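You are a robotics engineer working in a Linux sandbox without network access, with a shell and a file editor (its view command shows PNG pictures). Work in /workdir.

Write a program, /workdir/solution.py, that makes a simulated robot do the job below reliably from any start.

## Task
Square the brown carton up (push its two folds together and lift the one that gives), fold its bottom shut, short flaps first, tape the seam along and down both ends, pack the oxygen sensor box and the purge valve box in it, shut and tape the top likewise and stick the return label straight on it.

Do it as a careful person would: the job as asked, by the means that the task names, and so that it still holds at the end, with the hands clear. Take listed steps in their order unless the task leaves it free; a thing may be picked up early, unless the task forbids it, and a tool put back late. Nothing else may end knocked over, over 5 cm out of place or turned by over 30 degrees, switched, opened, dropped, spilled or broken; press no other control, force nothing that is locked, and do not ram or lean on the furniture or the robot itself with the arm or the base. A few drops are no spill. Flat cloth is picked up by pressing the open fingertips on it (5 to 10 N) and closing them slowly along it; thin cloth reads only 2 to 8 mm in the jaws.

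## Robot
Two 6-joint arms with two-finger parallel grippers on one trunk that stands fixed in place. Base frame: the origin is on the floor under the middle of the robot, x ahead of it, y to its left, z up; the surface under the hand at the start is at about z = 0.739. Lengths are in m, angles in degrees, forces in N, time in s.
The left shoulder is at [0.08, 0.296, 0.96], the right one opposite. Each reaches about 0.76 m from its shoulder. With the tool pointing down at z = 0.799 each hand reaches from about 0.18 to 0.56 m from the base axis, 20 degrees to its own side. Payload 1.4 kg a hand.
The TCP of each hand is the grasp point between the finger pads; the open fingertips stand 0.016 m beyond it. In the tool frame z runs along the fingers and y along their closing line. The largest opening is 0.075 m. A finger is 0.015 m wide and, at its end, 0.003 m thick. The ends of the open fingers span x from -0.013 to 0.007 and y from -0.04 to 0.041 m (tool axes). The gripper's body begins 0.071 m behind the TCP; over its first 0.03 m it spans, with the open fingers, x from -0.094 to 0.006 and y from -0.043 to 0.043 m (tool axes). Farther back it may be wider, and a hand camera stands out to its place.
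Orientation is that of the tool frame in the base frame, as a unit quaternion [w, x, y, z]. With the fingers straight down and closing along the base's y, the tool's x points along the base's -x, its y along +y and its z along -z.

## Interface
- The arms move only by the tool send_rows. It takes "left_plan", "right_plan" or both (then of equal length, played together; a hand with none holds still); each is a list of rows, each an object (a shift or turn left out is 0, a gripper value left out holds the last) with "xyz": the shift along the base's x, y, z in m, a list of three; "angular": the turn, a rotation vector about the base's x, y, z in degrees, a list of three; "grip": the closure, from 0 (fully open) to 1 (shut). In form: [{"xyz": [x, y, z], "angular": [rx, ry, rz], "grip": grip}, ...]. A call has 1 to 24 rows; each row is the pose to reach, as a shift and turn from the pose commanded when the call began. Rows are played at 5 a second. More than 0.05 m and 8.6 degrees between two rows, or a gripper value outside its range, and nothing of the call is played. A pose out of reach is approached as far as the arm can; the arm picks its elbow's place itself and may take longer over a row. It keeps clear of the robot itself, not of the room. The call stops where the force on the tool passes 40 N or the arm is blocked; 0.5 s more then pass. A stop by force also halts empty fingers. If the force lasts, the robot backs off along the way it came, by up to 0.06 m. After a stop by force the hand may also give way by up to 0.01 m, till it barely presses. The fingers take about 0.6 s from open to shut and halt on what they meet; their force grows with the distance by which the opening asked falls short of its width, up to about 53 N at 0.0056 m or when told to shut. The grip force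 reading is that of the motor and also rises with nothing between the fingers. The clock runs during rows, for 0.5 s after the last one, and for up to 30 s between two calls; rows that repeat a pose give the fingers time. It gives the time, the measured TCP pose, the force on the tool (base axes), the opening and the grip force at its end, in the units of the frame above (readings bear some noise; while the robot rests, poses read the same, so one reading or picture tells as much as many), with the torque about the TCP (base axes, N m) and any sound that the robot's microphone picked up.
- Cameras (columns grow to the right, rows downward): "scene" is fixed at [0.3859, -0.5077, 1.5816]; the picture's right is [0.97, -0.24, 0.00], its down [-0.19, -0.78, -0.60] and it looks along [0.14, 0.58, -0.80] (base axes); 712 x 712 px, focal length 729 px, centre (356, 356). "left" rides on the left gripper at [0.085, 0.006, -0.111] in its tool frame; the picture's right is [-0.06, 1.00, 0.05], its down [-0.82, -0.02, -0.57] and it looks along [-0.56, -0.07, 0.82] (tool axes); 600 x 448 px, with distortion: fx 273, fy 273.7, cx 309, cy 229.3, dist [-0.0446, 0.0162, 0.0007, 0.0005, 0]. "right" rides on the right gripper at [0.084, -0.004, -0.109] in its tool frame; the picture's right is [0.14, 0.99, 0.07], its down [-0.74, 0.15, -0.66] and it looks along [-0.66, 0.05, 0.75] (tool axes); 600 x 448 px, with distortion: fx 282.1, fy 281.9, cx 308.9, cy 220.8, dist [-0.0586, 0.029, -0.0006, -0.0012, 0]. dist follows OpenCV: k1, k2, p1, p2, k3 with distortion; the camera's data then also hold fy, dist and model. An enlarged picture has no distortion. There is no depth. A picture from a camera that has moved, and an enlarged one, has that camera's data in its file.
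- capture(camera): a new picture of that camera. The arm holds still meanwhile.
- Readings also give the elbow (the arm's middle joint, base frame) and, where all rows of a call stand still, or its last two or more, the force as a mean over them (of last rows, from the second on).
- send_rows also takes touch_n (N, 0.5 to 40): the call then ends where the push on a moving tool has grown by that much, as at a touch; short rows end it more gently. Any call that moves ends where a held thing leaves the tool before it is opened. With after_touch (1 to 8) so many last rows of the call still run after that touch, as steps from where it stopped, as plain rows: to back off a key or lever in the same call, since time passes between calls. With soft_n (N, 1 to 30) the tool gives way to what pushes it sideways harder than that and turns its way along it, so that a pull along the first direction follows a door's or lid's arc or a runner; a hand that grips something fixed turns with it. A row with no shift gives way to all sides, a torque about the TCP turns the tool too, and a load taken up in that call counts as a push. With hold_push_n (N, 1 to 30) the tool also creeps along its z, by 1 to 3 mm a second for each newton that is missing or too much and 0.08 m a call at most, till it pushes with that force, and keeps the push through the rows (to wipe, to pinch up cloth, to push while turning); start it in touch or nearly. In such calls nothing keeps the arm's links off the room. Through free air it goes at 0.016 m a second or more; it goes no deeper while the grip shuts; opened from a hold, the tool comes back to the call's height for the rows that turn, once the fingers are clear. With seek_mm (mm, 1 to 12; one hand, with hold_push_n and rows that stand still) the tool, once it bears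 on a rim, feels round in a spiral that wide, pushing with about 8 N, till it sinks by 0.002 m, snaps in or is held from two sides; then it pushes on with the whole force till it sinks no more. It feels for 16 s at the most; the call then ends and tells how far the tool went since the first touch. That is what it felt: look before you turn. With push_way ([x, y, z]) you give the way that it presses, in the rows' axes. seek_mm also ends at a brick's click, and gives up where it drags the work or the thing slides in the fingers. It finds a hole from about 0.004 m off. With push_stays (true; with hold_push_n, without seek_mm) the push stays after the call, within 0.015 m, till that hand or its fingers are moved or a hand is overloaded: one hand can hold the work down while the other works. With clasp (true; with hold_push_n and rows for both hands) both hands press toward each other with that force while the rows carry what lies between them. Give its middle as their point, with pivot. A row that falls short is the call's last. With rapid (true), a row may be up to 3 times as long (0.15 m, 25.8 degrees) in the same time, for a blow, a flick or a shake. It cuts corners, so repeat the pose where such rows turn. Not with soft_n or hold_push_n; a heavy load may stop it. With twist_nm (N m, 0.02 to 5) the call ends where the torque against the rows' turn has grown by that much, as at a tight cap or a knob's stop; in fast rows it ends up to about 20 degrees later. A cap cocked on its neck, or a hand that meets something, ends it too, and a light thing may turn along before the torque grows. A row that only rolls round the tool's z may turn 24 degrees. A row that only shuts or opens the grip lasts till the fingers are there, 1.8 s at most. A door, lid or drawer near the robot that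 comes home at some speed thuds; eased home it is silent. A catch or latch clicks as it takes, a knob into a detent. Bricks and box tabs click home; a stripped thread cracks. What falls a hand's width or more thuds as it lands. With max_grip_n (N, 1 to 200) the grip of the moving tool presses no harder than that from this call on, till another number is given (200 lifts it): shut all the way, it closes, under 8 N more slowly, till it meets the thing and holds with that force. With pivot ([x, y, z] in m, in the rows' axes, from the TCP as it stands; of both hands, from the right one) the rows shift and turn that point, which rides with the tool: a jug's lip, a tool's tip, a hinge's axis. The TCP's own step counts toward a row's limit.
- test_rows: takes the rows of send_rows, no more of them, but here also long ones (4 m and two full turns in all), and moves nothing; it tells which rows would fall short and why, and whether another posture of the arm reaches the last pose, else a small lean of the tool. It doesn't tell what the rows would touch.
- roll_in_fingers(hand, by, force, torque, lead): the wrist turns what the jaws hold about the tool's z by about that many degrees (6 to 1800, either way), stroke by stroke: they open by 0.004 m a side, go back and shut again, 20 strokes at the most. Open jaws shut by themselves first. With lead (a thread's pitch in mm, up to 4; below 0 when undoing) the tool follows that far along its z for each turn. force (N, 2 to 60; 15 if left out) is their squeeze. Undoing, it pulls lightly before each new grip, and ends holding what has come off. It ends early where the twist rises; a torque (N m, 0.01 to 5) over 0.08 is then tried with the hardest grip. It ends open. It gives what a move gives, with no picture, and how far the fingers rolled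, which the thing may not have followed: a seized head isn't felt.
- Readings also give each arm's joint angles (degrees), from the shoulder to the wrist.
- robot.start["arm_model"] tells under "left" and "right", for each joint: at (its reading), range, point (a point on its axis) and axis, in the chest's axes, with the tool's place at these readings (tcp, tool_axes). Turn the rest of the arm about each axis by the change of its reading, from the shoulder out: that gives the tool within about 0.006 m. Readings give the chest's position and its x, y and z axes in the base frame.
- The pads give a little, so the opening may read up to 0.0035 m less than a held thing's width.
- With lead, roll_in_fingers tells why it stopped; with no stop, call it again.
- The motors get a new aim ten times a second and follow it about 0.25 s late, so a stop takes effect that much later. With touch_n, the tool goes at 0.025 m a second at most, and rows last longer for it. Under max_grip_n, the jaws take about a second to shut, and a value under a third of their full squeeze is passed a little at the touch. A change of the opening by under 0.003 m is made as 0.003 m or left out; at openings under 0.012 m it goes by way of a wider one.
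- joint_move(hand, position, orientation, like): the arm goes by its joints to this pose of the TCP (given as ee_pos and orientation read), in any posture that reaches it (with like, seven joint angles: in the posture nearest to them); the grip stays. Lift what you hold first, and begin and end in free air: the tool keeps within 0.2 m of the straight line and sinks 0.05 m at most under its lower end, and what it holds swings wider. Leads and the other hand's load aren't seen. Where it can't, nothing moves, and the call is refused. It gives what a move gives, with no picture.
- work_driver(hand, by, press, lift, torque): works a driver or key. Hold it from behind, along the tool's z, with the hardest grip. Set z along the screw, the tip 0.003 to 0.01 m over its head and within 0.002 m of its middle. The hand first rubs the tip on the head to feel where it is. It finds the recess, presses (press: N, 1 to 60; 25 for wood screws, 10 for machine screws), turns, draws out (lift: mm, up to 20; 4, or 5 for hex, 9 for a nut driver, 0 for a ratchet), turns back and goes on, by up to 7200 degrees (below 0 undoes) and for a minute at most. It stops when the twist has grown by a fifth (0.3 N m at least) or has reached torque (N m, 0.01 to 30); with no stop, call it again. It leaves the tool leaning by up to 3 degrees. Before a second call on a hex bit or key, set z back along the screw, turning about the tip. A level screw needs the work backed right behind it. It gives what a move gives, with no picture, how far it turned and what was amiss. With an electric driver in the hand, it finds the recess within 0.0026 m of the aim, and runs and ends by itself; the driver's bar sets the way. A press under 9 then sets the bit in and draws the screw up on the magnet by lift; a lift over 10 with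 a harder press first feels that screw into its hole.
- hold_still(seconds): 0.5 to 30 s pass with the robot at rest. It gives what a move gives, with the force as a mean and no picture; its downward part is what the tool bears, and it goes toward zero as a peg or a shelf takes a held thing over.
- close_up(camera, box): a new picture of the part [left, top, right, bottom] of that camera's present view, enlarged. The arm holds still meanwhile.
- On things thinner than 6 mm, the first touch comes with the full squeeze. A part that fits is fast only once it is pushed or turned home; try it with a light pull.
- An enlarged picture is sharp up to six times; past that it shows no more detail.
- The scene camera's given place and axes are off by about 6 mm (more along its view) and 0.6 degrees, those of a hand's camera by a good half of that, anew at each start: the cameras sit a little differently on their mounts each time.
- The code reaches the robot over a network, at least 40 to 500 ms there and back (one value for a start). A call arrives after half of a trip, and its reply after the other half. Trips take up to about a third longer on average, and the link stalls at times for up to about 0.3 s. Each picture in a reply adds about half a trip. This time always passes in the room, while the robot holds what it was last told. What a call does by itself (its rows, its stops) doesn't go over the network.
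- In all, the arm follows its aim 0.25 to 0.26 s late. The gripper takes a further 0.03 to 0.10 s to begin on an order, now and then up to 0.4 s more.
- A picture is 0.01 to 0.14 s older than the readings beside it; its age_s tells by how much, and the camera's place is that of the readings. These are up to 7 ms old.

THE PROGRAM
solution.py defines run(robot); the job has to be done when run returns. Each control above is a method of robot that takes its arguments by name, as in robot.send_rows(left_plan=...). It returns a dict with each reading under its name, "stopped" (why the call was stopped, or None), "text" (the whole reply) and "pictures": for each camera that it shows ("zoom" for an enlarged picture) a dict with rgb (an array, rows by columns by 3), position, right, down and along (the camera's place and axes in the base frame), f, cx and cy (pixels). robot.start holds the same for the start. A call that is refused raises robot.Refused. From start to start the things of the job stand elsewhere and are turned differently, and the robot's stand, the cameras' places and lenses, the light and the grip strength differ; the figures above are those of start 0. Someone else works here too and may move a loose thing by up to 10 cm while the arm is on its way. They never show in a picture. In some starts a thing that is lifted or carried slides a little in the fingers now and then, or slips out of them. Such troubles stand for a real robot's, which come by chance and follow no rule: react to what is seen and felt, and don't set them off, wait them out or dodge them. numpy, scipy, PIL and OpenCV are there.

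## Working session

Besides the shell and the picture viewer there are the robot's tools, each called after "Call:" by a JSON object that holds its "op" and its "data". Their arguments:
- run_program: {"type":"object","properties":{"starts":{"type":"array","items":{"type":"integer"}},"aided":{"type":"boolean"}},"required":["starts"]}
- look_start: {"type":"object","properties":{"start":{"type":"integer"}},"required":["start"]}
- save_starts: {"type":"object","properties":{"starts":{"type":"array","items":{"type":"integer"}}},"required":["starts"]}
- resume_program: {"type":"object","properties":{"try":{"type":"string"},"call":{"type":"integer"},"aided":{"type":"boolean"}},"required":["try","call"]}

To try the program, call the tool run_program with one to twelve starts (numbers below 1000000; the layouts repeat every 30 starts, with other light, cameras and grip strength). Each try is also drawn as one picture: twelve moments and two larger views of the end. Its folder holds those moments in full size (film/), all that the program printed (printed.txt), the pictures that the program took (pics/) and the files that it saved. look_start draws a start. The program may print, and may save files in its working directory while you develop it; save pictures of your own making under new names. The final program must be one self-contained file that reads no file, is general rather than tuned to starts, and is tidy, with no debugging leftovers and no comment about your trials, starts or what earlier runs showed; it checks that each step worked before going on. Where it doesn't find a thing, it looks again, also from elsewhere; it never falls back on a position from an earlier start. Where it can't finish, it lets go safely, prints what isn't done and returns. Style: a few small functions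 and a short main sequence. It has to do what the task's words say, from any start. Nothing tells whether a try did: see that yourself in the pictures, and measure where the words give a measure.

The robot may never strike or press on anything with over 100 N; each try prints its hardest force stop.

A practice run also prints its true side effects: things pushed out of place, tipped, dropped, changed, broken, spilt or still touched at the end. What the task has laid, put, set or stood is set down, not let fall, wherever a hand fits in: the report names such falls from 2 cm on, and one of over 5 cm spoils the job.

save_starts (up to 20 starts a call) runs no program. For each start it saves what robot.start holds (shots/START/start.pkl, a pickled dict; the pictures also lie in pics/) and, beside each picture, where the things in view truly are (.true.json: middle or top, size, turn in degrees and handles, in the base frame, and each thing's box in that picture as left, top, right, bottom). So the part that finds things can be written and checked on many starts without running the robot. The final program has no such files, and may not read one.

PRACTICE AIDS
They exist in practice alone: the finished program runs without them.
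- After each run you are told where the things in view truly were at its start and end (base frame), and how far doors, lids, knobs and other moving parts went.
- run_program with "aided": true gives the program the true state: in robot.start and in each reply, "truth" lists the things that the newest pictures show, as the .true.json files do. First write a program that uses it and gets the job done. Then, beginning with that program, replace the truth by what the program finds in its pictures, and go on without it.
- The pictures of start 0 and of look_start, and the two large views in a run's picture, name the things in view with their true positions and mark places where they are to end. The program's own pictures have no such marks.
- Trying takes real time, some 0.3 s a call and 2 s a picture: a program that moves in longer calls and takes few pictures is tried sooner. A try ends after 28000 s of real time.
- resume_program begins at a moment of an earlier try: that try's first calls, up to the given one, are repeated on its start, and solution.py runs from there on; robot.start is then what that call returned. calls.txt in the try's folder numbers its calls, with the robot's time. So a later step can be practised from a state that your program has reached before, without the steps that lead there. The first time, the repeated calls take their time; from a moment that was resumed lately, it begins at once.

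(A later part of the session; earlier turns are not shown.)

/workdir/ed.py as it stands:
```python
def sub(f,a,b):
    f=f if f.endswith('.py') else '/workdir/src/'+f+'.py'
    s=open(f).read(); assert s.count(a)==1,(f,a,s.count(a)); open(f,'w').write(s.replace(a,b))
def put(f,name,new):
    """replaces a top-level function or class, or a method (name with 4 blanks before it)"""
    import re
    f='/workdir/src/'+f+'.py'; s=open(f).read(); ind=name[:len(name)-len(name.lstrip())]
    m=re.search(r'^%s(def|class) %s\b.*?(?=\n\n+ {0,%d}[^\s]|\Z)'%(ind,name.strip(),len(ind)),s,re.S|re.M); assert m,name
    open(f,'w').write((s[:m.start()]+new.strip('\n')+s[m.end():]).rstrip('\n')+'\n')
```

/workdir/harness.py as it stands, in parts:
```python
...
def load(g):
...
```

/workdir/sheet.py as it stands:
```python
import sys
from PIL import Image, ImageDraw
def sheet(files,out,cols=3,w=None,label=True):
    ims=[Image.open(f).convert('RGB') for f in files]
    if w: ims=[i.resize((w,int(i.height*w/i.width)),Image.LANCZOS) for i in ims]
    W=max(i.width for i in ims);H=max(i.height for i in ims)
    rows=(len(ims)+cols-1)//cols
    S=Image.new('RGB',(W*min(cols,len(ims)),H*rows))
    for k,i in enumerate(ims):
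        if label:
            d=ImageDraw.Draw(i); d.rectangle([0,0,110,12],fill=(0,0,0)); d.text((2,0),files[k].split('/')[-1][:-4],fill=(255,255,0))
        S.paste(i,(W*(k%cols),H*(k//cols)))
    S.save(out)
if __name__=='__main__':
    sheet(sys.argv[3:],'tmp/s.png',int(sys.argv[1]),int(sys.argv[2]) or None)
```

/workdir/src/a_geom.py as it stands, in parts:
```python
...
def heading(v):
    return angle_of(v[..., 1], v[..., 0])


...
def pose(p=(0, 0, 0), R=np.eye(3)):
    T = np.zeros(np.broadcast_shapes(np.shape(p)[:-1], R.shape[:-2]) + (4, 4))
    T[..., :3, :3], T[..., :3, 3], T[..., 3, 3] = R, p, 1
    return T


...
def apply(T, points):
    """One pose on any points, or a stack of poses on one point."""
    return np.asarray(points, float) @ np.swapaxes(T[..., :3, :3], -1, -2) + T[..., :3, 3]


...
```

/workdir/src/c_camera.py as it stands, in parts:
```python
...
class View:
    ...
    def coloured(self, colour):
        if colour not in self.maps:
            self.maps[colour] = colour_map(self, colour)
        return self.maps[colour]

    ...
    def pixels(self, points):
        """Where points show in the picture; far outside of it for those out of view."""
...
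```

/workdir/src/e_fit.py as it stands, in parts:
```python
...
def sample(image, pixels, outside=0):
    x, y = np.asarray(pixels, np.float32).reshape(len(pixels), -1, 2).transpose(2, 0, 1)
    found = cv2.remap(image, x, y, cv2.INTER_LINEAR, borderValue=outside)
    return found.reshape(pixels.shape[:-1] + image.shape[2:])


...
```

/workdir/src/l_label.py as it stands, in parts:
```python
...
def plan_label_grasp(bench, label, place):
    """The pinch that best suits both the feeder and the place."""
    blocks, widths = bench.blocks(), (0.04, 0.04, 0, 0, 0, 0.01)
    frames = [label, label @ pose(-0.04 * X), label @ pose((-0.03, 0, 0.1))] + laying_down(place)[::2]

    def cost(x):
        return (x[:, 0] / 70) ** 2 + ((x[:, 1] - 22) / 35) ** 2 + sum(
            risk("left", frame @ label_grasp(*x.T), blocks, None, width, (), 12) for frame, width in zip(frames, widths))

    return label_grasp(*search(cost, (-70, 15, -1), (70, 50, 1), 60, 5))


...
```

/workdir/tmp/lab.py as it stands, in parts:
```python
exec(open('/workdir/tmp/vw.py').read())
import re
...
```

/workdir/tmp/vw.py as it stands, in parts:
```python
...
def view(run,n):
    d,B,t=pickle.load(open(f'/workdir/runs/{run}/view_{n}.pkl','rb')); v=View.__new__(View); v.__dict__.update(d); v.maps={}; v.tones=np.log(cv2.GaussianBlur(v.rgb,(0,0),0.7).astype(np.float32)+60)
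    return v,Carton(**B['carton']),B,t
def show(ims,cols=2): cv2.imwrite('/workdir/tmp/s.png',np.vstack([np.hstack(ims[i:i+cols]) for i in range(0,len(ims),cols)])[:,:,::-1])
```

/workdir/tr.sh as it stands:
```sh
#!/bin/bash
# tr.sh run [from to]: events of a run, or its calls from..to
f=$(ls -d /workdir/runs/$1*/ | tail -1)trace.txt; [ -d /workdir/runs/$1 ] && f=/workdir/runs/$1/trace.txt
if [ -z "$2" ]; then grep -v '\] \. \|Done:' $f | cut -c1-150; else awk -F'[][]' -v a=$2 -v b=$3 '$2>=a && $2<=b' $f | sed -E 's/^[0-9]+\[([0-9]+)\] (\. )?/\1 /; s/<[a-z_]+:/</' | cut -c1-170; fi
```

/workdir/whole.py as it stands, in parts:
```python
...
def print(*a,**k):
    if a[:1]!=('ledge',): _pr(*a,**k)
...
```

```bash
cd /workdir && python3 sheet.py 3 500 runs/130_start30/pics/0{32,36,40}_left.png $(ls runs/130_start17/pics/*_right.png | tail -6 | head -3) && cat src/e_fit.py && cat tmp/vw.py && grep -n "LABEL" src/c2_shapes.py
```

```text
# ------------------------------------------------- fitting shapes to pictures

def colour_map(view, colour):
    """From 0 to 1 for each pixel: how well it has that colour."""
    r, g, b = (np.log(cv2.GaussianBlur(view.rgb, (0, 0), 0.8).astype(np.float32) + 6) - view.cast).transpose(2, 0, 1)
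    margins = {"brown": (r - b - 0.3, 2 * (g - b - 0.1), 0.75 - r + g, 2 * (r - g + 0.02), r - 3.7),
               "blue": (b - r - 0.75, 2 * (b - g - 0.2)),
               "green": (g - r - 0.55, 2 * (g - b - 0.15)),
               "red": (r - b - 0.6, r - 2 * g + b),
               "white": (g - 5.15, 2 * (0.2 - r + b), 2 * (0.13 + r - b)),
               "pale": (g - 4.6, 3 * (0.12 - r + g), 3 * (r - b + 0.05)),
               "grey": (g - 3.9, 3 * (b - r - 0.05), 0.6 - b + r)}[colour]
    likeness = np.clip(0.5 + 4 * np.min(margins, axis=0), 0, 1)
    if colour in BOXES:
        for blob in cv2.findContours((likeness > 0.8).astype(np.uint8), cv2.RETR_EXTERNAL, cv2.CHAIN_APPROX_SIMPLE)[0]:
            cv2.fillConvexPoly(likeness, cv2.convexHull(blob), 1)
    return likeness


def robot_mask(view, arms):
    mask = np.zeros(view.rgb.shape[:2], np.uint8)
    for hand, arm in arms.items():
        for hull in arm_hulls(hand, view.joints[hand] + arm.zero, view.widths[hand])[:5 if hand == view.hand else None]:
            pixels = view.pixels(apply(arm.stand, hull))
            if pixels.min() > -5e3:
                cv2.fillConvexPoly(mask, cv2.convexHull(pixels.astype(np.int32)), 1)
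    return cv2.dilate(mask, np.ones((7, 7), np.uint8))


def sample(image, pixels, outside=0):
    x, y = np.asarray(pixels, np.float32).reshape(len(pixels), -1, 2).transpose(2, 0, 1)
    found = cv2.remap(image, x, y, cv2.INTER_LINEAR, borderValue=outside)
    return found.reshape(pixels.shape[:-1] + image.shape[2:])


def first_hits(blocks, origin, rays):
    """How far each ray gets before it meets a block, and which way the face there looks."""
    reach, facing = np.full(len(rays), np.inf), np.zeros((len(rays), 3))
    for T, half in blocks:
        start, along = apply(inv(T), origin), rays @ T[:3, :3] + 1e-12
        enter, leave = (-np.sign(along) * half - start) / along, (np.sign(along) * half - start) / along
        far = enter.max(1)
        hit = (far < leave.min(1)) & (far > 0) & (far < reach)
        reach[hit], facing[hit] = far[hit], T[:3, :3].T[enter.argmax(1)[hit]]
    return reach, facing


def outline(view, blocks, spacing):
    """Points on the blocks' outlines that the view shows: block, place on it, outward way in the picture, and
    whether something other than the blocks lies behind."""
    found = []
    for k, (T, half) in enumerate(blocks):
        eye = apply(inv(T), view.origin)
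        for a, b, c in ((0, 1, 2), (1, 2, 0), (2, 0, 1)):
            count = int(2 * half[a] / spacing)
            for sb, sc in ((1, 1), (1, -1), (-1, 1), (-1, -1)):
                if count and (sb * eye[b] > half[b]) != (sc * eye[c] > half[c]):
                    out = sb * np.eye(3)[b] + sc * np.eye(3)[c]
                    found += [np.r_[k, out + np.eye(3)[a] * ((2 * i + 1) / count - 1), T[:3, a], T[:3, :3] @ out]
                              for i in range(count)]
    found = np.array(found)
    index, local, along, out = found[:, 0].astype(int), found[:, 1:4], found[:, 4:7], found[:, 7:]
    sight = on_blocks(blocks, index, local) - view.origin
    across = np.cross(sight, along)
    across *= (np.sign(np.sum(across * out, 1)) * np.linalg.norm(sight, axis=1) / np.linalg.norm(across, axis=1))[:, None]
    (inner, inner_face), (outer, outer_face) = (first_hits(blocks, view.origin, sight + s * across) for s in (-0.003, 0.01))
    pixels = view.pixels(view.origin + sight)
    normals = view.pixels(view.origin + sight + 0.003 * across) - pixels
    tangents = view.pixels(view.origin + sight + 0.001 * along) - pixels + 1e-9
    sideways = tangents[:, ::-1] * (1, -1) / np.linalg.norm(tangents, axis=1, keepdims=True)
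    sideways *= np.sign(np.sum(sideways * normals, 1))[:, None]
    shown = (first_hits(blocks, view.origin, sight)[0] > 0.995) & (outer > 0.97)
    shown &= (outer > 1.05) | (abs(np.sum(inner_face * outer_face, 1)) < 0.9)
    return index[shown], local[shown], pixels[shown], sideways[shown], np.isinf(outer[shown])


def on_blocks(blocks, index, local):
    frames, halves = (np.array(parts)[index] for parts in zip(*blocks))
    return np.einsum("nij,nj->ni", frames[:, :3, :3], local * halves) + frames[:, :3, 3]


def find_edges(view, blocks, colour, reach, spacing=0.008):
    """Pairs points of the outline with the edges that the picture has within `reach` pixels of them."""
    index, local, pixels, sideways, alone = outline(view, blocks, spacing)
    if not len(index):
        return index, local, pixels, sideways, np.zeros(0, bool)
    steps = np.arange(-reach - 3, reach + 4)
    lines = pixels[:, None] + steps[:, None] * sideways[:, None]
    tones, own = sample(view.tones, lines), sample(view.coloured(colour), lines)
    hidden = sample(view.hidden, lines, 1) > 0
    change = np.linalg.norm(tones[:, 4:-2] - tones[:, 2:-4], axis=2)
    fitting = own[:, :-6] * np.where(alone[:, None], 1 - own[:, 6:], own[:, 6:]) * ~(hidden[:, :-6] | hidden[:, 6:])
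    peaks = np.pad((change[:, 1:-1] >= change[:, :-2]) & (change[:, 1:-1] > change[:, 2:]), ((0, 0), (1, 1)))
    score = peaks * (change > 0.06) * (fitting > 0.3) * np.sqrt(change) * fitting * (1 - 0.5 * abs(steps[3:-3]) / reach)
    rows, best = np.arange(len(index)), np.clip(score.argmax(1), 1, 2 * reach - 1)
    a, b, c = (change[rows, best + k] for k in (-1, 0, 1))
    offset = best - reach + np.clip((a - c) / (2 * (a - 2 * b + c) - 1e-9), -0.5, 0.5)
    seen = ~hidden[:, reach:reach + 7].any(1)
    return index[seen], local[seen], (pixels + offset[:, None] * sideways)[seen], sideways[seen], score[rows, best][seen] > 0


def edge_misses(views, edges, blocks):
    return np.concatenate([np.sum((view.pixels(on_blocks(blocks, index, local)) - at) * way, 1)[found]
                           for view, (index, local, at, way, found) in zip(views, edges)])


def fit_shape(views, shape, start, spread, colour, reaches=(16, 10, 6, 4, 3), spacing=0.008):
    """Moves the blocks shape(x) onto the edges in the views; gives x and the share of the outline that fits."""
    x = np.array(start, float)
    for reach in reaches:
        edges = [find_edges(view, shape(x), colour, reach, spacing) for view in views]
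        x = fit(lambda x: edge_misses(views, edges, shape(x)), start, spread, (reach / 2, reach / 4), x)
    return x, np.sum(abs(edge_misses(views, edges, shape(x))) < 2) / (5 + sum(len(edge[0]) for edge in edges))
import sys,pickle,json,glob; sys.path.insert(0,'/workdir')
import harness,dev; harness.load(globals())
def view(run,n):
    d,B,t=pickle.load(open(f'/workdir/runs/{run}/view_{n}.pkl','rb')); v=View.__new__(View); v.__dict__.update(d); v.maps={}; v.tones=np.log(cv2.GaussianBlur(v.rgb,(0,0),0.7).astype(np.float32)+60)
    return v,Carton(**B['carton']),B,t
def show(ims,cols=2): cv2.imwrite('/workdir/tmp/s.png',np.vstack([np.hstack(ims[i:i+cols]) for i in range(0,len(ims),cols)])[:,:,::-1])
8:GUN, FEEDER, LABEL = vec(0.154, 0.063, 0.029), vec(0.059, 0.06, 0.0375), vec(0.057, 0.038, 0.0002)
11:LABEL_WHITE = [(pose(-0.0105 * X), vec(0.0485, 0.038, 0.0002))]
```

View /workdir/tmp/s.png

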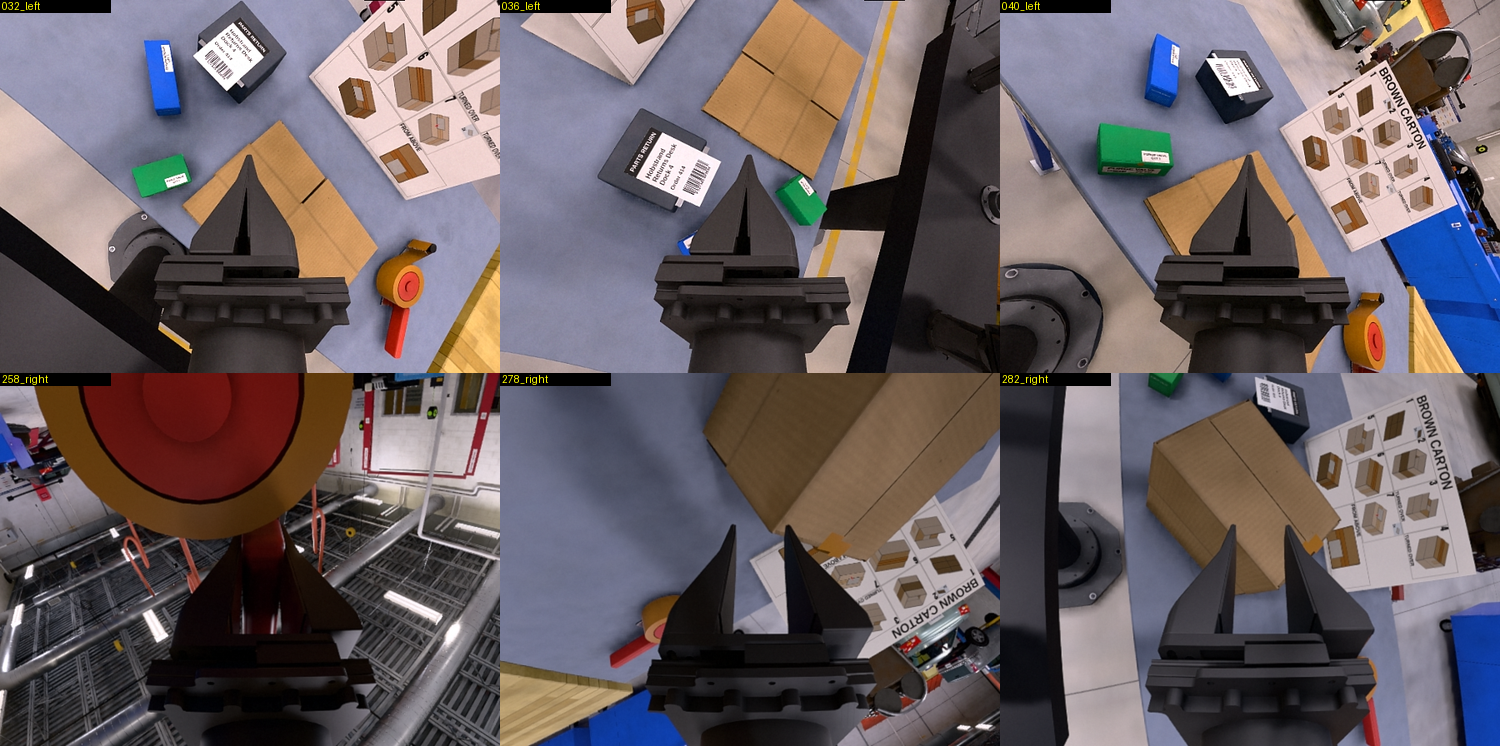

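```bash
cd /workdir && grep -n "def saveviews" -A8 dev.py; cat > tmp/t12.py <<'E'
exec(open('/workdir/tmp/vw.py').read())
ims=[]
for n in (26,29,32):
    v,c,B,t=view('130_start30',n)
    fr=pose(t['return label']['centre']+vec(-0.003,0.009,-0.004),rot(Z,t['return label']['yaw']+90))
    px=v.pixels(apply(fr,vec(*np.mgrid[-0.05:0.03:0.005,-0.03:0.03:0.005],0)))
    col=sample(v.rgb,px).reshape(-1,3); col=col[col.sum(1)>=np.median(col.sum(1))]; m=np.median(col,0); print(m,v.cast,(np.log(m+6)-v.cast).round(2))
    ims.append(np.repeat((255*v.coloured('white')).astype(np.uint8)[::2,::2,None],3,2))
show(ims,3)
E
python3 tmp/t12.py; cat src/j_tape.py
```

```text
44:def saveviews(vs,T,name='views.pkl'): pickle.dump(([{k:x for k,x in v.__dict__.items() if k not in('tones','maps')} for v in vs],T),open(name,'wb'))
45-def overlay(g,v,blocks,colour='brown',reach=4,spacing=0.008):
46-    im=v.rgb.copy(); im[v.hidden>0]=im[v.hidden>0]//2+np.array([0,0,50],np.uint8)
47-    index,local,at,way,found=g['find_edges'](v,blocks,colour,reach,spacing)
48-    if len(index):
49-        px=v.pixels(g['on_blocks'](blocks,index,local))
50-        for p,a,f in zip(px,at,found): cv2.circle(im,tuple((p*16).astype(int)),20,(0,255,0) if f and np.linalg.norm(p-a)<2 else (255,0,0),-1,cv2.LINE_AA,4)
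51-    return im
[255. 255. 255.] [ 0.096  0.    -0.088] [5.47 5.56 5.65]
[255. 242. 248.] [ 0.096  0.    -0.088] [5.47 5.51 5.63]
[255. 255. 255.] [ 0.096  0.    -0.088] [5.47 5.56 5.65]


# -------------------------------------------------------------------- taping

ROLLER, ROLLER_RADIUS = vec(0.1425, -0.051, 0), 0.012
GUN_BALLS = np.array([(0.04 + 0.026 * cosd(a), 0.009 + 0.026 * sind(a), 0, 0.032) for a in range(0, 360, 60)]
                     + [(x, -0.0175, 0, 0.02) for x in (-0.135, -0.1, -0.065)]
                     + [(0.105, -0.03, 0, 0.028), (0.1425, -0.051, 0.014, 0.013), (0.1425, -0.051, -0.014, 0.013)])
HUB, HUB_RADII = vec(0.0377, 0.0074, 0.0215), vec(0.0366, 0.0534)


def gun_grasp(camera_way):
    """The hand's pose on the gun's handle, with its camera toward the roller (1) or away from it (-1)."""
    return fingertip(vec(-0.04 + 0.008 * camera_way, -0.0175, -0.016), aim(vec(0.35 - 0.25 * camera_way, 0, -1), camera_way * X))


def gun_risk(bench, frame, camera_way):
    blocks, T = bench.blocks(without=["gun"]), frame @ gun_grasp(camera_way)
    return sum(risk("right", shifted(T, up * Z), blocks, None, 0.05) for up in (0, 0.07))


def true_grasp(view, grasp):
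    """How the hand holds the gun, going by the dark ring round its hub and by the rim of its tape roll."""
    spokes = HUB + (rot(Z, np.arange(0, 360, 5)) @ X)[:, None] * np.arange(0.01, 0.085, 0.00025)[:, None]
    x, rows = np.zeros(4), np.arange(len(spokes))

    def gun(x):
        return view.tool @ pose(x[:3], rot(Y, x[3])) @ inv(grasp)

    def misses(x):
        eye = pose(-HUB) @ inv(gun(x)) @ view.frame
        rays = view.bearings(marks) @ eye[:3, :3].T
        return 3000 * (length(eye[:3, 3] - rays * eye[2, 3] / rays[:, 2:]).reshape(-1, 2) - HUB_RADII).ravel()

    for _ in range(4):
        pixels = view.pixels(apply(gun(x), spokes))
        tones = sample(view.tones, pixels, np.nan)
        darkness = np.nan_to_num(np.minimum(tones[:, :-16], tones[:, 16:]) - tones[:, 8:-8])[..., 0]
        ring, change = darkness.argmax(1), np.nan_to_num(length(tones[:, 11:-5] - tones[:, 5:-11]))
        rim = (change * (abs(np.arange(change.shape[1]) - ring[:, None] - 65) < 20)).argmax(1)
        marks = np.stack([pixels[rows, ring + 8], pixels[rows, rim + 8]], 1)[darkness.max(1) > 0.4 * darkness.max()]
        x = fit(misses, np.zeros(4), (0.01, 0.003, 0.01, 10), (10, 3, 1), x)
    if np.sum(abs(misses(x)) < 2) < 25:
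        raise Failed("the tape gun has turned in the hand")
    return inv(gun(x)) @ view.tool


def hold_gun(bench, grasp):
    bench.loads["right"] = "gun", grasp
    bench.arms["right"].carry(4.4, apply(inv(grasp), 0.02 * X), apply(inv(grasp), ROLLER),
                              np.c_[apply(inv(grasp), GUN_BALLS[:, :3]), GUN_BALLS[:, 3]])


def take_gun(bench, camera_way):
    grasp = bench.reach_for("gun", "right", lambda: gun_grasp(camera_way()), 0.07, 0.2)
    bench.homes.setdefault("gun", bench.things["gun"][0])
    bench.take("gun", "right", grasp, 0.022, 200)
    hold_gun(bench, grasp)
    bench.arms.move(0.1, right=shifted(bench.arms["right"].goal, 0.04 * Z))


def put_gun(bench, place):
    grasp = bench.loads["right"][1]
    bench.go("right", shifted(place @ grasp, 0.05 * Z))
    if grasp[0, 0] > 0:
        with suppress(Failed):
            grasp = true_grasp(View(bench.arms, "right"), grasp)
    bench.arms.move(0.06, right=[shifted(place @ grasp, 0.03 * Z), place @ grasp])
    bench.release("right", place, 0.052)
    bench.arms.move(right=shifted(place @ grasp, 0.07 * Z))


def move_gun(bench, place):
    take_gun(bench, lambda: min((-1, 1), key=lambda way: gun_risk(bench, np.array([bench.things["gun"][0], place]), way).sum()))
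    put_gun(bench, place)


def park_gun(bench):
    """Sees to it that the gun lies out of the carton's way, and so that the hand can take it for taping."""
    frame = bench.things["gun"][0]
    if gun_risk(bench, frame, 1) + crowding(bench, "gun", frame, 0.02) > 0.7:
        move_gun(bench, free_place(bench, "gun", 0.035, (0.25, -0.78, 0), (0.55, -0.42, 100),
                                   lambda T: gun_risk(bench, T, 1) + gun_risk(bench, T, -1)))


def return_gun(bench):
    if not close_to(bench.things["gun"][0], bench.homes["gun"], 0.015, 8):
        move_gun(bench, bench.homes["gun"])
    bench.find("gun", "right", [])
    if not close_to(bench.things["gun"][0], bench.homes["gun"], 0.025, 12):
        raise Failed("the tape gun is not back in its place")


def hold_beside_seam(bench, strokes):
    """Presses the carton down with the left hand, out of the way of the right one at these poses."""
    arms, face = bench.arms, bench.carton.face()
    blocks, (middles, radii) = bench.blocks(), bench.balls("right", *strokes)
    passing = middles, radii + 0.03 * (middles[:, 2] > face[2, 3] + 0.12)

    def hold(x):
        return fingertip(apply(face, vec(x[..., 0], x[..., 1], 0.002)), leaning(*x[..., 2:].T))

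    x = search(lambda x: risk("left", hold(x), blocks, passing) + 0.3 * hold(x)[:, 2, 2],
               (-0.092, 0.05, -40, -70, -120), (0, 0.068, 50, 0, 60))
    arms.move(left=arms["left"].goal)
    arms.move(grips=dict(left=1), left=arms["left"].goal @ pose(-0.03 * Z))
    bench.go("left", shifted(hold(x), 0.02 * Z))
    arms.move(0.05, left=hold(x))
    arms.press(left=-22 * Z)


def tape_seam(bench):
    """Rolls the tape up the right end, along the seam and down the left end, and cuts it there."""
    arms, face, end, stray = bench.arms, bench.carton.face(), LONG / 2 + BOARD + ROLLER_RADIUS, np.zeros(3)

    def gun(along, up, raised):
        return face @ pose((along, 0, up) - stray, rot(X, 90) @ rot(Z, -raised)) @ pose(-ROLLER) @ bench.loads["right"][1]

    def roll(push_along, push_up, *places):
        arms.move(0.05, push=dict(right=face[:3, :3] @ (push_along, 0, push_up)),
                  right=[gun(*place) for place in places] or [arms["right"].goal] * 2)
        stray[1] = 0.6 * stray[1] + 0.6 * (apply(inv(face), arms["right"].tip())[1] + 0.003)
        return "rip" in arms.reply.get("heard", "")

    bench.go("right", gun(end + 0.025, -0.05, 100))
    hold_gun(bench, true_grasp(View(arms, "right"), bench.loads["right"][1]))
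    roll(0, 0, (end + 0.015, -0.05, 100))
    begun = any([roll(0, 0, (end, -0.05, 100)), roll(-7, 0)]) or roll(-8.5, 0)
    if not (roll(-7.5, 0.6, (end, -0.008, 100)) or begun):
        raise Failed("the tape does not take")
    slid = end - apply(inv(face), arms["right"].tip())[0]
    if slid > 0.007:
        bench.carton = bench.carton.moved(bench.carton.frame @ pose(-1.2 * slid * X))
        face = bench.carton.face()
    roll(-1, 0.3)
    roll(-0.3, 0, (end - 0.002, 0.004, 95), (end - 0.012, 0.014, 90), (end - 0.024, 0.014, 85))
    if not any([roll(0, -8), roll(-0.5, -8, (0.06, ROLLER_RADIUS, 80))]):
        raise Failed("the tape does not take on the seam")
    seam = (0, ROLLER_RADIUS, 80), (-0.06, ROLLER_RADIUS, 78), (0.024 - end, ROLLER_RADIUS, 75)
    corner = (0.01 - end, ROLLER_RADIUS, 55), (-0.002 - end, 0.002, 40), (-end, -0.012, 35)
    tail, cut = (-end, -0.05, 35), (-end, -0.047, 58)
    hold_beside_seam(bench, [gun(*place) for place in (*seam, *corner, tail, cut)])
    for place in seam:
        roll(-0.5, -8, place)
    roll(0, -0.5)
    roll(0, 0, *corner)
    roll(7, 0)
    roll(7, -0.5, tail)
    roll(3.5, 0, cut)
    roll(0, 0, (-end - 0.025, -0.047, 50))
    bench.withdraw("left")
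    roll(0, 0, (-end - 0.03, 0.04, 50))


def seam_is_taped(bench):
    """Looks from both ends, and then from above, for a strip that is redder than the card beside it, or shines."""
    face, downs = bench.carton.face(), (-0.015, -0.025, -0.035)
    spots = np.array([(x, 0, 0) for x in np.linspace(-0.11, 0.11, 12)]
                     + [(end * (LONG / 2 + BOARD), 0, z) for end in (-1, 1) for z in downs])
    points = apply(face, spots[:, None] + vec(0, (-0.008, 0, 0.008, -0.05, -0.04, 0.04, 0.05), 0))
    taped = np.zeros(len(spots), bool)
    for along, steep in ((0.12, 0.7), (0, 2.5)):
        for hand, side in SIDE.items():
            view = bench.look(hand, apply(face, (-along * side, 0, -0.03)), face[:3, :3] @ (-side, 0, steep), 0.25)
            pixels = view.pixels(points)
            tones = np.log(sample(cv2.GaussianBlur(view.rgb, (0, 0), 1.5), pixels) + 6.0)
            red, green, blue = (np.median(tones[:, :3], 1) - np.median(tones[:, 3:], 1)).T
            shown = (sample(view.hidden, pixels[:, 1], 1) == 0) & (side * spots[:, 0] < LONG / 2)
            taped |= shown & ((red - green > 0.06) | (blue > 0.15))
        if taped.all():
            return True
    return False


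def shut_and_tape(bench):
    park_gun(bench)
    fold_long_flaps(bench)
    take_gun(bench, lambda: 1)
    tape_seam(bench)
    put_gun(bench, bench.things["gun"][0])
    bench.see_carton()
    if not (bench.carton.is_shut() and seam_is_taped(bench)):
        raise Failed("the seam is not taped from end to end")
    bench.carton = bench.carton.folded(range(4), 90)
```

```bash
cd /workdir && ./tr.sh 130_start17 212 236 | cut -c1-150; python3 - <<'E'
exec(open('/workdir/tmp/vw.py').read())
for n in (211,236,252):
    v,c,B,t=view('130_start17',n); g=B['things']['gun'][0]; print(n,g[:3,3].round(3),heading(g[:3,0]).round(),t.get('red tape gun'))
print(B['homes']['gun'][:3,3],B['things']['leaflet'][0].round(2))
E
ls runs/130_start17/film runs/130_start17/pics | tr '\n' ' ' | sed 's/[0-9a-z_]*.json//g' | tail -c 500
```

```text
212 reach_for:214<55 off 1 1 -1, 0 0 1 op 88 fl 90 94 90 94 | -6 1 -8 F 0 0 22 ; -2 0 0 F -4 4 0 
213 take:220<57 off 1 1 -1, 0 0 1 op 88 fl 90 94 90 94 | -6 1 -8 F -1 -1 21 ; -3 0 -2 F -2 2 0 gun off 4 1 5, -0 tilt 0 
214 take_gun:59<178 off 1 1 -1, 0 0 1 op 88 fl 90 94 90 94 | -6 1 -8 F -1 1 22 ; 0 -1 4 F 1 0 -6 gun off 4 0 4, -1 tilt 1 
215 go:142<125 off 1 1 -1, 0 0 1 op 88 fl 90 94 90 94 | -6 1 -8 F -1 -1 23 ; 10 -32 17 F 1 -1 -4 gun off 6 -4 2, -35 tilt 69 
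216 go:142<125 off 1 1 -1, 0 0 1 op 88 fl 90 94 90 94 | -6 1 -8 F -1 0 21 ; 2 1 3 F 3 -1 -2 gun off 4 -4 0, -80 tilt 89 
218 roll:120<127 off 1 1 -1, 0 0 1 op 88 fl 90 94 90 94 | -6 1 -8 F -1 -2 22 ; 4 -1 4 F 4 -1 -4 gun off 3 -4 -7, -81 tilt 90 
219 roll:120<128 off 1 1 -1, 0 0 1 op 88 fl 90 94 90 94 | -6 1 -8 F 0 -1 23 ; 5 -3 3 F 5 -1 -3 gun off 3 -4 -6, -81 tilt 90 
220 roll:120<128 off 1 1 -1, 0 0 1 op 88 fl 90 94 90 94 | -6 2 -8 F -1 0 22 ; 5 -4 2 F 5 -6 -4 gun off 3 -5 -6, -81 tilt 90 rip
221 roll:120<129 off 1 1 -1, 0 0 1 op 88 fl 90 94 90 94 | -6 2 -8 F 0 0 22 ; 3 -5 -1 F 5 -6 -7 gun off 3 -4 -6, -81 tilt 89 rip
222 roll:120<135 off 1 1 -1, 0 0 1 op 88 fl 90 94 90 94 | -6 1 -8 F -1 0 21 ; 3 -4 0 F 2 -2 -6 gun off 3 -4 -6, -80 tilt 89 
223 ! [223] STOPPED stopped in row 7 (right hand): the held thing left the tool; the commanded pose is now the measured one
223 roll:120<136 off 3 -2 -1, 0 0 1 op 88 fl 90 94 90 94 | 1 -6 4 F 0 -1 1 ; 25 -6 35 F -1 0 0  rip, snap, thud
223 ! Trouble: stopped in row 7 (right hand): the held thing left the tool
224 let_go:35 off 3 -2 -1, 0 0 1 op 88 fl 90 94 90 94 | -1 -1 1 F 4 -4 2 ; 21 -2 36 F 0 -1 -2  
225 let_go:43 off 3 -2 -1, 0 0 1 op 88 fl 90 94 90 94 | 0 0 1 F 3 -2 0 ; 21 -2 36 F 0 0 -1  
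226 let_go:45 off 3 -2 -1, 0 0 1 op 88 fl 90 94 90 94 | 0 0 3 F -4 4 -3 ; 21 -2 36 F -1 0 -2  
227 let_go:37 off 3 -2 -1, 0 0 1 op 88 fl 90 94 90 94 | 1 0 1 F -3 2 -2 ; 21 -2 36 F 1 0 -1  
228 release:228<40 off 3 -2 -1, 0 0 1 op 88 fl 90 94 90 94 | 1 0 1 F -3 2 -3 ; -4 1 17 F -2 0 0 
229 release:229<40 off 3 -2 -1, 0 0 1 op 88 fl 90 94 90 94 | 1 0 1 F -3 2 -3 ; -5 0 14 F 0 -1 2 
230 let_go:45 off 3 -2 -1, 0 0 1 op 88 fl 90 94 90 94 | 1 0 1 F -3 2 -2 ; -1 0 -2 F -3 1 -4 
231 go:142<153 off 3 -2 -1, 0 0 1 op 88 fl 90 94 90 94 | 0 2 0 F 1 0 -1 ; -1 0 -2 F -3 1 -2 
232 go:143<153 off 3 -2 -1, 0 0 1 op 88 fl 90 94 90 94 | 0 0 0 F 1 1 1 ; -1 0 -2 F -2 0 -2 
233 go:142<153 off 3 -2 -1, 0 0 1 op 88 fl 90 94 90 94 | 0 0 0 F 1 1 1 ; 0 0 1 F 3 -1 2 
234 go:143<153 off 3 -2 -1, 0 0 1 op 88 fl 90 94 90 94 | 0 0 0 F 2 1 1 ; -1 0 0 F 2 0 1 
235 go:142<166 off 3 -2 -1, 0 0 1 op 88 fl 90 94 90 94 | 0 0 0 F 2 0 1 ; 0 0 -1 F 0 -1 0 
236 found gun 0.74 
211 [ 0.489 -0.587  0.773] 30.0 {'name': 'red tape gun', 'centre': [0.494, -0.586, 0.779], 'size': [0.307, 0.125, 0.058], 'yaw': 29.0, 'tilt': 0, 'foot_top_z': [0.75, 0.808], 'handles': [[0.421, -0.646, 0.779]]}
236 [ 0.535 -0.239  0.77 ] 29.0 None
252 [ 0.73  -0.523  0.771] 100.0 None
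[ 0.608 -0.484  0.771] [[ 0.5  -0.03 -0.87  0.79]
 [ 0.02  1.   -0.03 -0.09]
 [ 0.87  0.    0.5   0.86]
 [ 0.    0.    0.    1.  ]]
.png  028_left.png  029_right.png  032_left.png  048_right.png  065_left.png  066_right.png  082_left.png  083_right.png  111_left.png  112_right.png  127_left.png  128_right.png  146_left.png  147_right.png  165_left.png  166_right.png  194_left.png  195_right.png  211_left.png  212_right.png  227_left.png  228_right.png  248_right.png  251_right.png  258_right.png  278_right.png  281_left.png  282_right.png  294_left.png  295_right.png  311_left.png  312_right.png  327_left.png  328_right.png 
```

Call:
{"op": "save_starts", "data": {"starts": [30,31,32,33,35,36,37,38,39,40,41,42,43,44,45,46,47,48,49,60]}}

```text
shots/30: start.pkl, pics/000_scene.true.json, pics/000_right.true.json, pics/000_left.true.json
shots/31: start.pkl, pics/000_scene.true.json, pics/000_right.true.json, pics/000_left.true.json
shots/32: start.pkl, pics/000_scene.true.json, pics/000_right.true.json, pics/000_left.true.json
shots/33: start.pkl, pics/000_scene.true.json, pics/000_right.true.json, pics/000_left.true.json
shots/35: start.pkl, pics/000_scene.true.json, pics/000_right.true.json, pics/000_left.true.json
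shots/36: start.pkl, pics/000_scene.true.json, pics/000_right.true.json, pics/000_left.true.json
shots/37: start.pkl, pics/000_scene.true.json, pics/000_right.true.json, pics/000_left.true.json
shots/38: start.pkl, pics/000_scene.true.json, pics/000_right.true.json, pics/000_left.true.json
shots/39: start.pkl, pics/000_scene.true.json, pics/000_right.true.json, pics/000_left.true.json
shots/40: start.pkl, pics/000_scene.true.json, pics/000_right.true.json, pics/000_left.true.json
shots/41: start.pkl, pics/000_scene.true.json, pics/000_right.true.json, pics/000_left.true.json
shots/42: start.pkl, pics/000_scene.true.json, pics/000_right.true.json, pics/000_left.true.json
shots/43: start.pkl, pics/000_scene.true.json, pics/000_right.true.json, pics/000_left.true.json
shots/44: start.pkl, pics/000_scene.true.json, pics/000_right.true.json, pics/000_left.true.json
shots/45: start.pkl, pics/000_scene.true.json, pics/000_right.true.json, pics/000_left.true.json
shots/46: start.pkl, pics/000_scene.true.json, pics/000_right.true.json, pics/000_left.true.json
shots/47: start.pkl, pics/000_scene.true.json, pics/000_right.true.json, pics/000_left.true.json
shots/48: start.pkl, pics/000_scene.true.json, pics/000_right.true.json, pics/000_left.true.json
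shots/49: start.pkl, pics/000_scene.true.json, pics/000_right.true.json, pics/000_left.true.json
shots/60: start.pkl, pics/000_scene.true.json, pics/000_right.true.json, pics/000_left.true.json
```

```bash
cd /workdir && ls runs/130_start17/film | tr '\n' ' '; python3 sheet.py 2 700 $(ls runs/130_start17/film/*.png | tail -3 | head -1) runs/130_start17/pics/295_right.png
```

```text
00_0s.png 01_24s.png 02_60s.png 03_97s.png 04_125s.png 05_158s.png 06_207s.png 07_263s.png 08_336s.png 09_484s.png 10_603s.png 11_714s.png 
```

View /workdir/tmp/s.png

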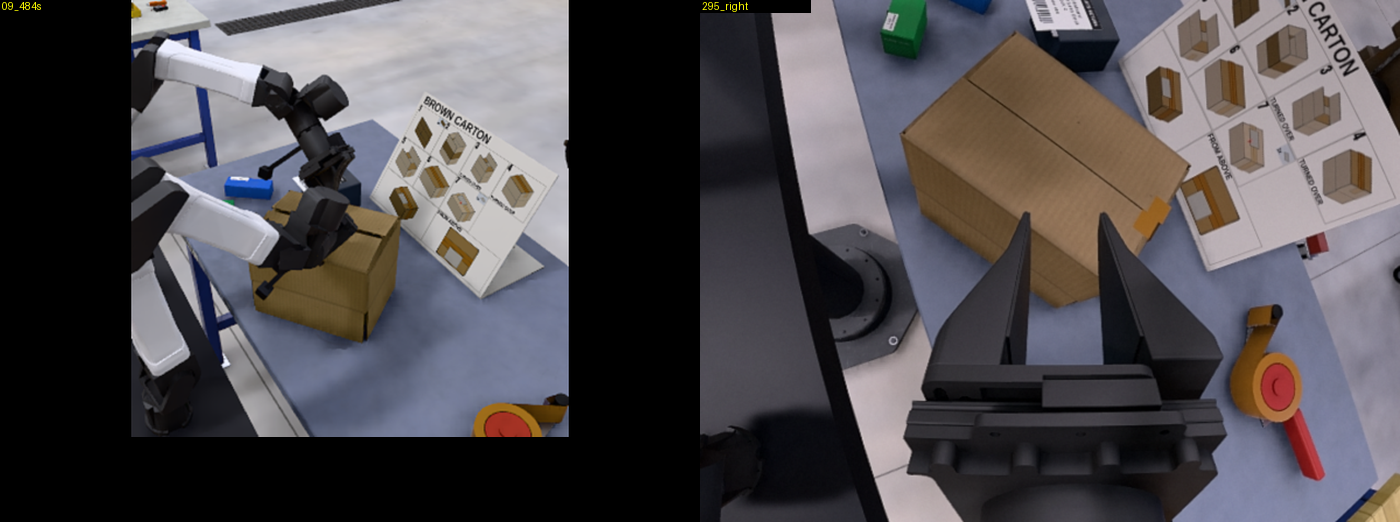

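```bash
cd /workdir && grep -H "STOPPED.*left the tool" runs/*/trace.txt | sed -E 's/runs.//; s/.trace.txt:/ /; s/! .*row [0-9]+ \((\w+).*/\1/' | tr '\n' ';'; echo; grep -l "STEP turning" runs/*/trace.txt | wc -l; sed -n 1,20p src/c2_shapes.py; grep -n "def slide_carton" -B2 -A28 src/h0_open.py; grep -n "def fold_long_flaps" -A60 src/i_flaps.py
```

```text
118_start7 0[29] left;119_start11 5[232] right;130_start15 0[33] left;130_start16 7[332] left;130_start17 5[223] right;
32


# -------------------------------------------------------------------- shapes

BOARD, LONG, SHORT, DEEP, FLAP, SLOT = 0.0035, 0.24, 0.17, 0.101, 0.0865, 0.007
FRONT, RIGHT, BACK, LEFT = range(4)
BOXES = {"green": vec(0.0435, 0.0255, 0.0215), "blue": vec(0.061, 0.0215, 0.0185)}
GUN, FEEDER, LABEL = vec(0.154, 0.063, 0.029), vec(0.059, 0.06, 0.0375), vec(0.057, 0.038, 0.0002)
GUN_RED = [(pose((-0.0865, -0.0175, 0)), vec(0.064, 0.0095, 0.0147))] \
    + [(pose((0.037, 0.01, 0.026), rot(Z, angle)), vec(0.0375, 0.01, 0.0005)) for angle in range(0, 180, 30)]
LABEL_WHITE = [(pose(-0.0105 * X), vec(0.0485, 0.038, 0.0002))]


def tube_middle(opening):
    """The carton's frame, from the outside of its front wall: x along that wall, y away from the working end, z inwards."""
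    return pose(BOARD * Z + SHORT / 2 * vec(cosd(opening), 0, sind(opening)))


def wall_frames(opening):
    """The middle of each wall in the carton's frame: x along the wall, y along the tube, z inwards."""
6-
7-
8:def slide_carton(bench, goal):
9-    """Presses a fingertip of either hand on the flat carton and slides it."""
10-    arms, paths, beside, down = bench.arms, {}, None, dict(left=-5 * Z, right=-5 * Z)
11-    frames = [blend(bench.carton.frame, goal, share) for share in np.linspace(0, 1, 4)]
12-    for hand in HANDS:
13-        points = [apply(frame, (-0.13 * SIDE[hand], -0.01, 0.003)) for frame in frames]
14-        paths[hand] = plan_stroke(hand, points, [(bench.blocks(), beside)] * 4, lambda T, k: 1 + T[:, 2, 2], 25)
15-        beside = bench.balls(hand, *paths[hand])
16-    for hand in HANDS:
17-        bench.go(hand, shifted(paths[hand][0], 0.03 * Z), 1)
18-    arms.move(0.05, **{hand: paths[hand][0] for hand in HANDS})
19-    arms.press(**down)
20-    arms.move(0.06, 20, push=down, **paths)
21-    ends = {hand: path[-1] for hand, path in paths.items()}
22-    for _ in range(2):
23-        lags = {hand: (apply(T, FINGER_END) - arms[hand].tip()) * (1, 1, 0) for hand, T in ends.items()}
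24-        arms.move(0.06, push=down, **{hand: shifted(arms[hand].goal, lag) for hand, lag in lags.items()})
25-    arms.move(0.06, **ends)
26-    arms.move(**{hand: shifted(T, 0.04 * Z) for hand, T in ends.items()})
27-    bench.carton = bench.carton.moved(goal)
28-    bench.see_carton()
29-
30-
31-def on_ledge(front, across, height, lean=30):
32-    """The shut left hand with the corner of its fingers there."""
33-    return front @ pose((0.03, across, height), rot(X, lean) @ rot(Y, -26) @ rot(Z, 6) @ aim(-Z, -X)) @ pose(-FINGER_CORNER)
34-
35-
36-def at_fold(front, along, height, lean=45, turn=15):
144:def fold_long_flaps(bench):
145-    """Folds them and leaves the left hand on them, a finger on either side of the seam."""
146-    for side in (BACK, FRONT):
147-        if bench.carton.flaps[side] < 12:
148-            crease(bench, 41, left=side)
149-    centre_carton(bench)
150-    bench.carton = bench.carton.folded((BACK, FRONT), np.minimum(bench.carton.flaps[[BACK, FRONT]], 50))
151-    arms, face = bench.arms, bench.carton.face()
152-
153-    def hold(across, tilt):
154-        return face @ fingertip(vec(0, across, PUSH_OFF), rot(X, -tilt) @ aim(X - Z, -X))
155-
156-    holding = arm_balls("left", solve_joints("left", hold(0, 0))[0], 0.03)
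157-    left = Fold(bench, "left", BACK, 0.066, 90, None, lambda T: np.sum((T - hold(0.02, 20))[:, :3, :3] ** 2, (1, 2)))
158-    right = Fold(bench, "right", FRONT, 0.054, 90, left, lambda T: risk("right", T, [], holding))
159-    bend(bench, (left, right), 90)
160-    bench.carton = bench.carton.folded(range(4), 90)
161-    arms.move(0.03, push=dict(left=left.push(), right=1.3 * right.push()), left=hold(0.016, 8), right=right.place(90))
162-    arms.move(0.08, push=dict(left=left.push()), grips=dict(left=0.6), left=hold(0, 8))
163-    arms.move(0.02, 15, push=dict(left=1.7 * left.push()), left=hold(0, 0), right=right.place(90))
164-    arms.move(0.1, right=shifted(right.place(90) @ pose(-0.05 * Z), 0.02 * Z))
165-    arms.press(left=-22 * Z)
166-    view = bench.look("right", apply(face, 0.06 * X), face[:3, :3] @ (1, -0.2, 0.8), 0.3)
167-    share, seen = match_carton([view], bench.carton)
168-    _, across, up = apply(inv(seen.face()), arms["left"].tip())
169-    if share < 0.5 or abs(across) > 0.013 or abs(up) > 0.015:
170-        raise Failed("the hand does not hold both long flaps down")
```

```bash
cd /workdir && python3 - <<'E'
from ed import *
sub('e_fit',"""    r, g, b = (np.log(cv2.GaussianBlur(view.rgb, (0, 0), 0.8).astype(np.float32) + 6) - view.cast).transpose(2, 0, 1)
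""","""    rgb = cv2.GaussianBlur(view.rgb, (0, 0), 0.8).astype(np.float32)
    unclipped = np.clip((255 - rgb.min(2, keepdims=True)) / 40, 0, 1)
    r, g, b = (np.log(rgb + 6) - view.cast * unclipped).transpose(2, 0, 1)
""")
E
ls shots | tr '\n' ' '; python3 - <<'E'
import json
for c in ('left','right'):
    t=json.load(open(f'/workdir/shots/31/pics/000_{c}.true.json')); print(str(t)[:500])
E
python3 sheet.py 8 200 $(for s in 30 31 32 33 35 36 37 38 39 40 41 42 43 44 45 46 47 48 49 60; do echo shots/$s/pics/000_left.png shots/$s/pics/000_right.png; done)
```

```text
0 1 10 11 12 13 14 15 16 17 18 19 2 3 30 31 32 33 35 36 37 38 39 4 40 41 42 43 44 45 46 47 48 49 5 6 60 7 8 9 {'time_s': 0.0, 'things': [{'name': 'brown carton', 'centre': [0.448, -0.204, 0.736], 'size': [0.24, 0.101, 0.004], 'yaw': -108.0, 'tilt': 0, 'foot_top_z': [0.734, 0.737], 'box': [42, 178, 172, 272]}, {'name': 'oxygen sensor box', 'centre': [0.381, 0.157, 0.751], 'size': [0.116, 0.041, 0.035], 'yaw': 94.0, 'tilt': 0, 'foot_top_z': [0.734, 0.769], 'box': [296, 161, 407, 211]}, {'name': 'brown carton inside', 'top': [0.405, -0.19, 0.822], 'size': [0.228, 0.158], 'yaw': -108.0}, {'name': 'purge val
{'time_s': 0.0, 'things': [{'name': 'brown carton', 'centre': [0.448, -0.204, 0.736], 'size': [0.24, 0.101, 0.004], 'yaw': -108.0, 'tilt': 0, 'foot_top_z': [0.734, 0.737]}, {'name': 'oxygen sensor box', 'centre': [0.381, 0.157, 0.751], 'size': [0.116, 0.041, 0.035], 'yaw': 94.0, 'tilt': 0, 'foot_top_z': [0.734, 0.769], 'box': [505, 143, 610, 185]}, {'name': 'brown carton inside', 'top': [0.405, -0.19, 0.822], 'size': [0.228, 0.158], 'yaw': -108.0}, {'name': 'purge valve box', 'centre': [0.447, 0
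```

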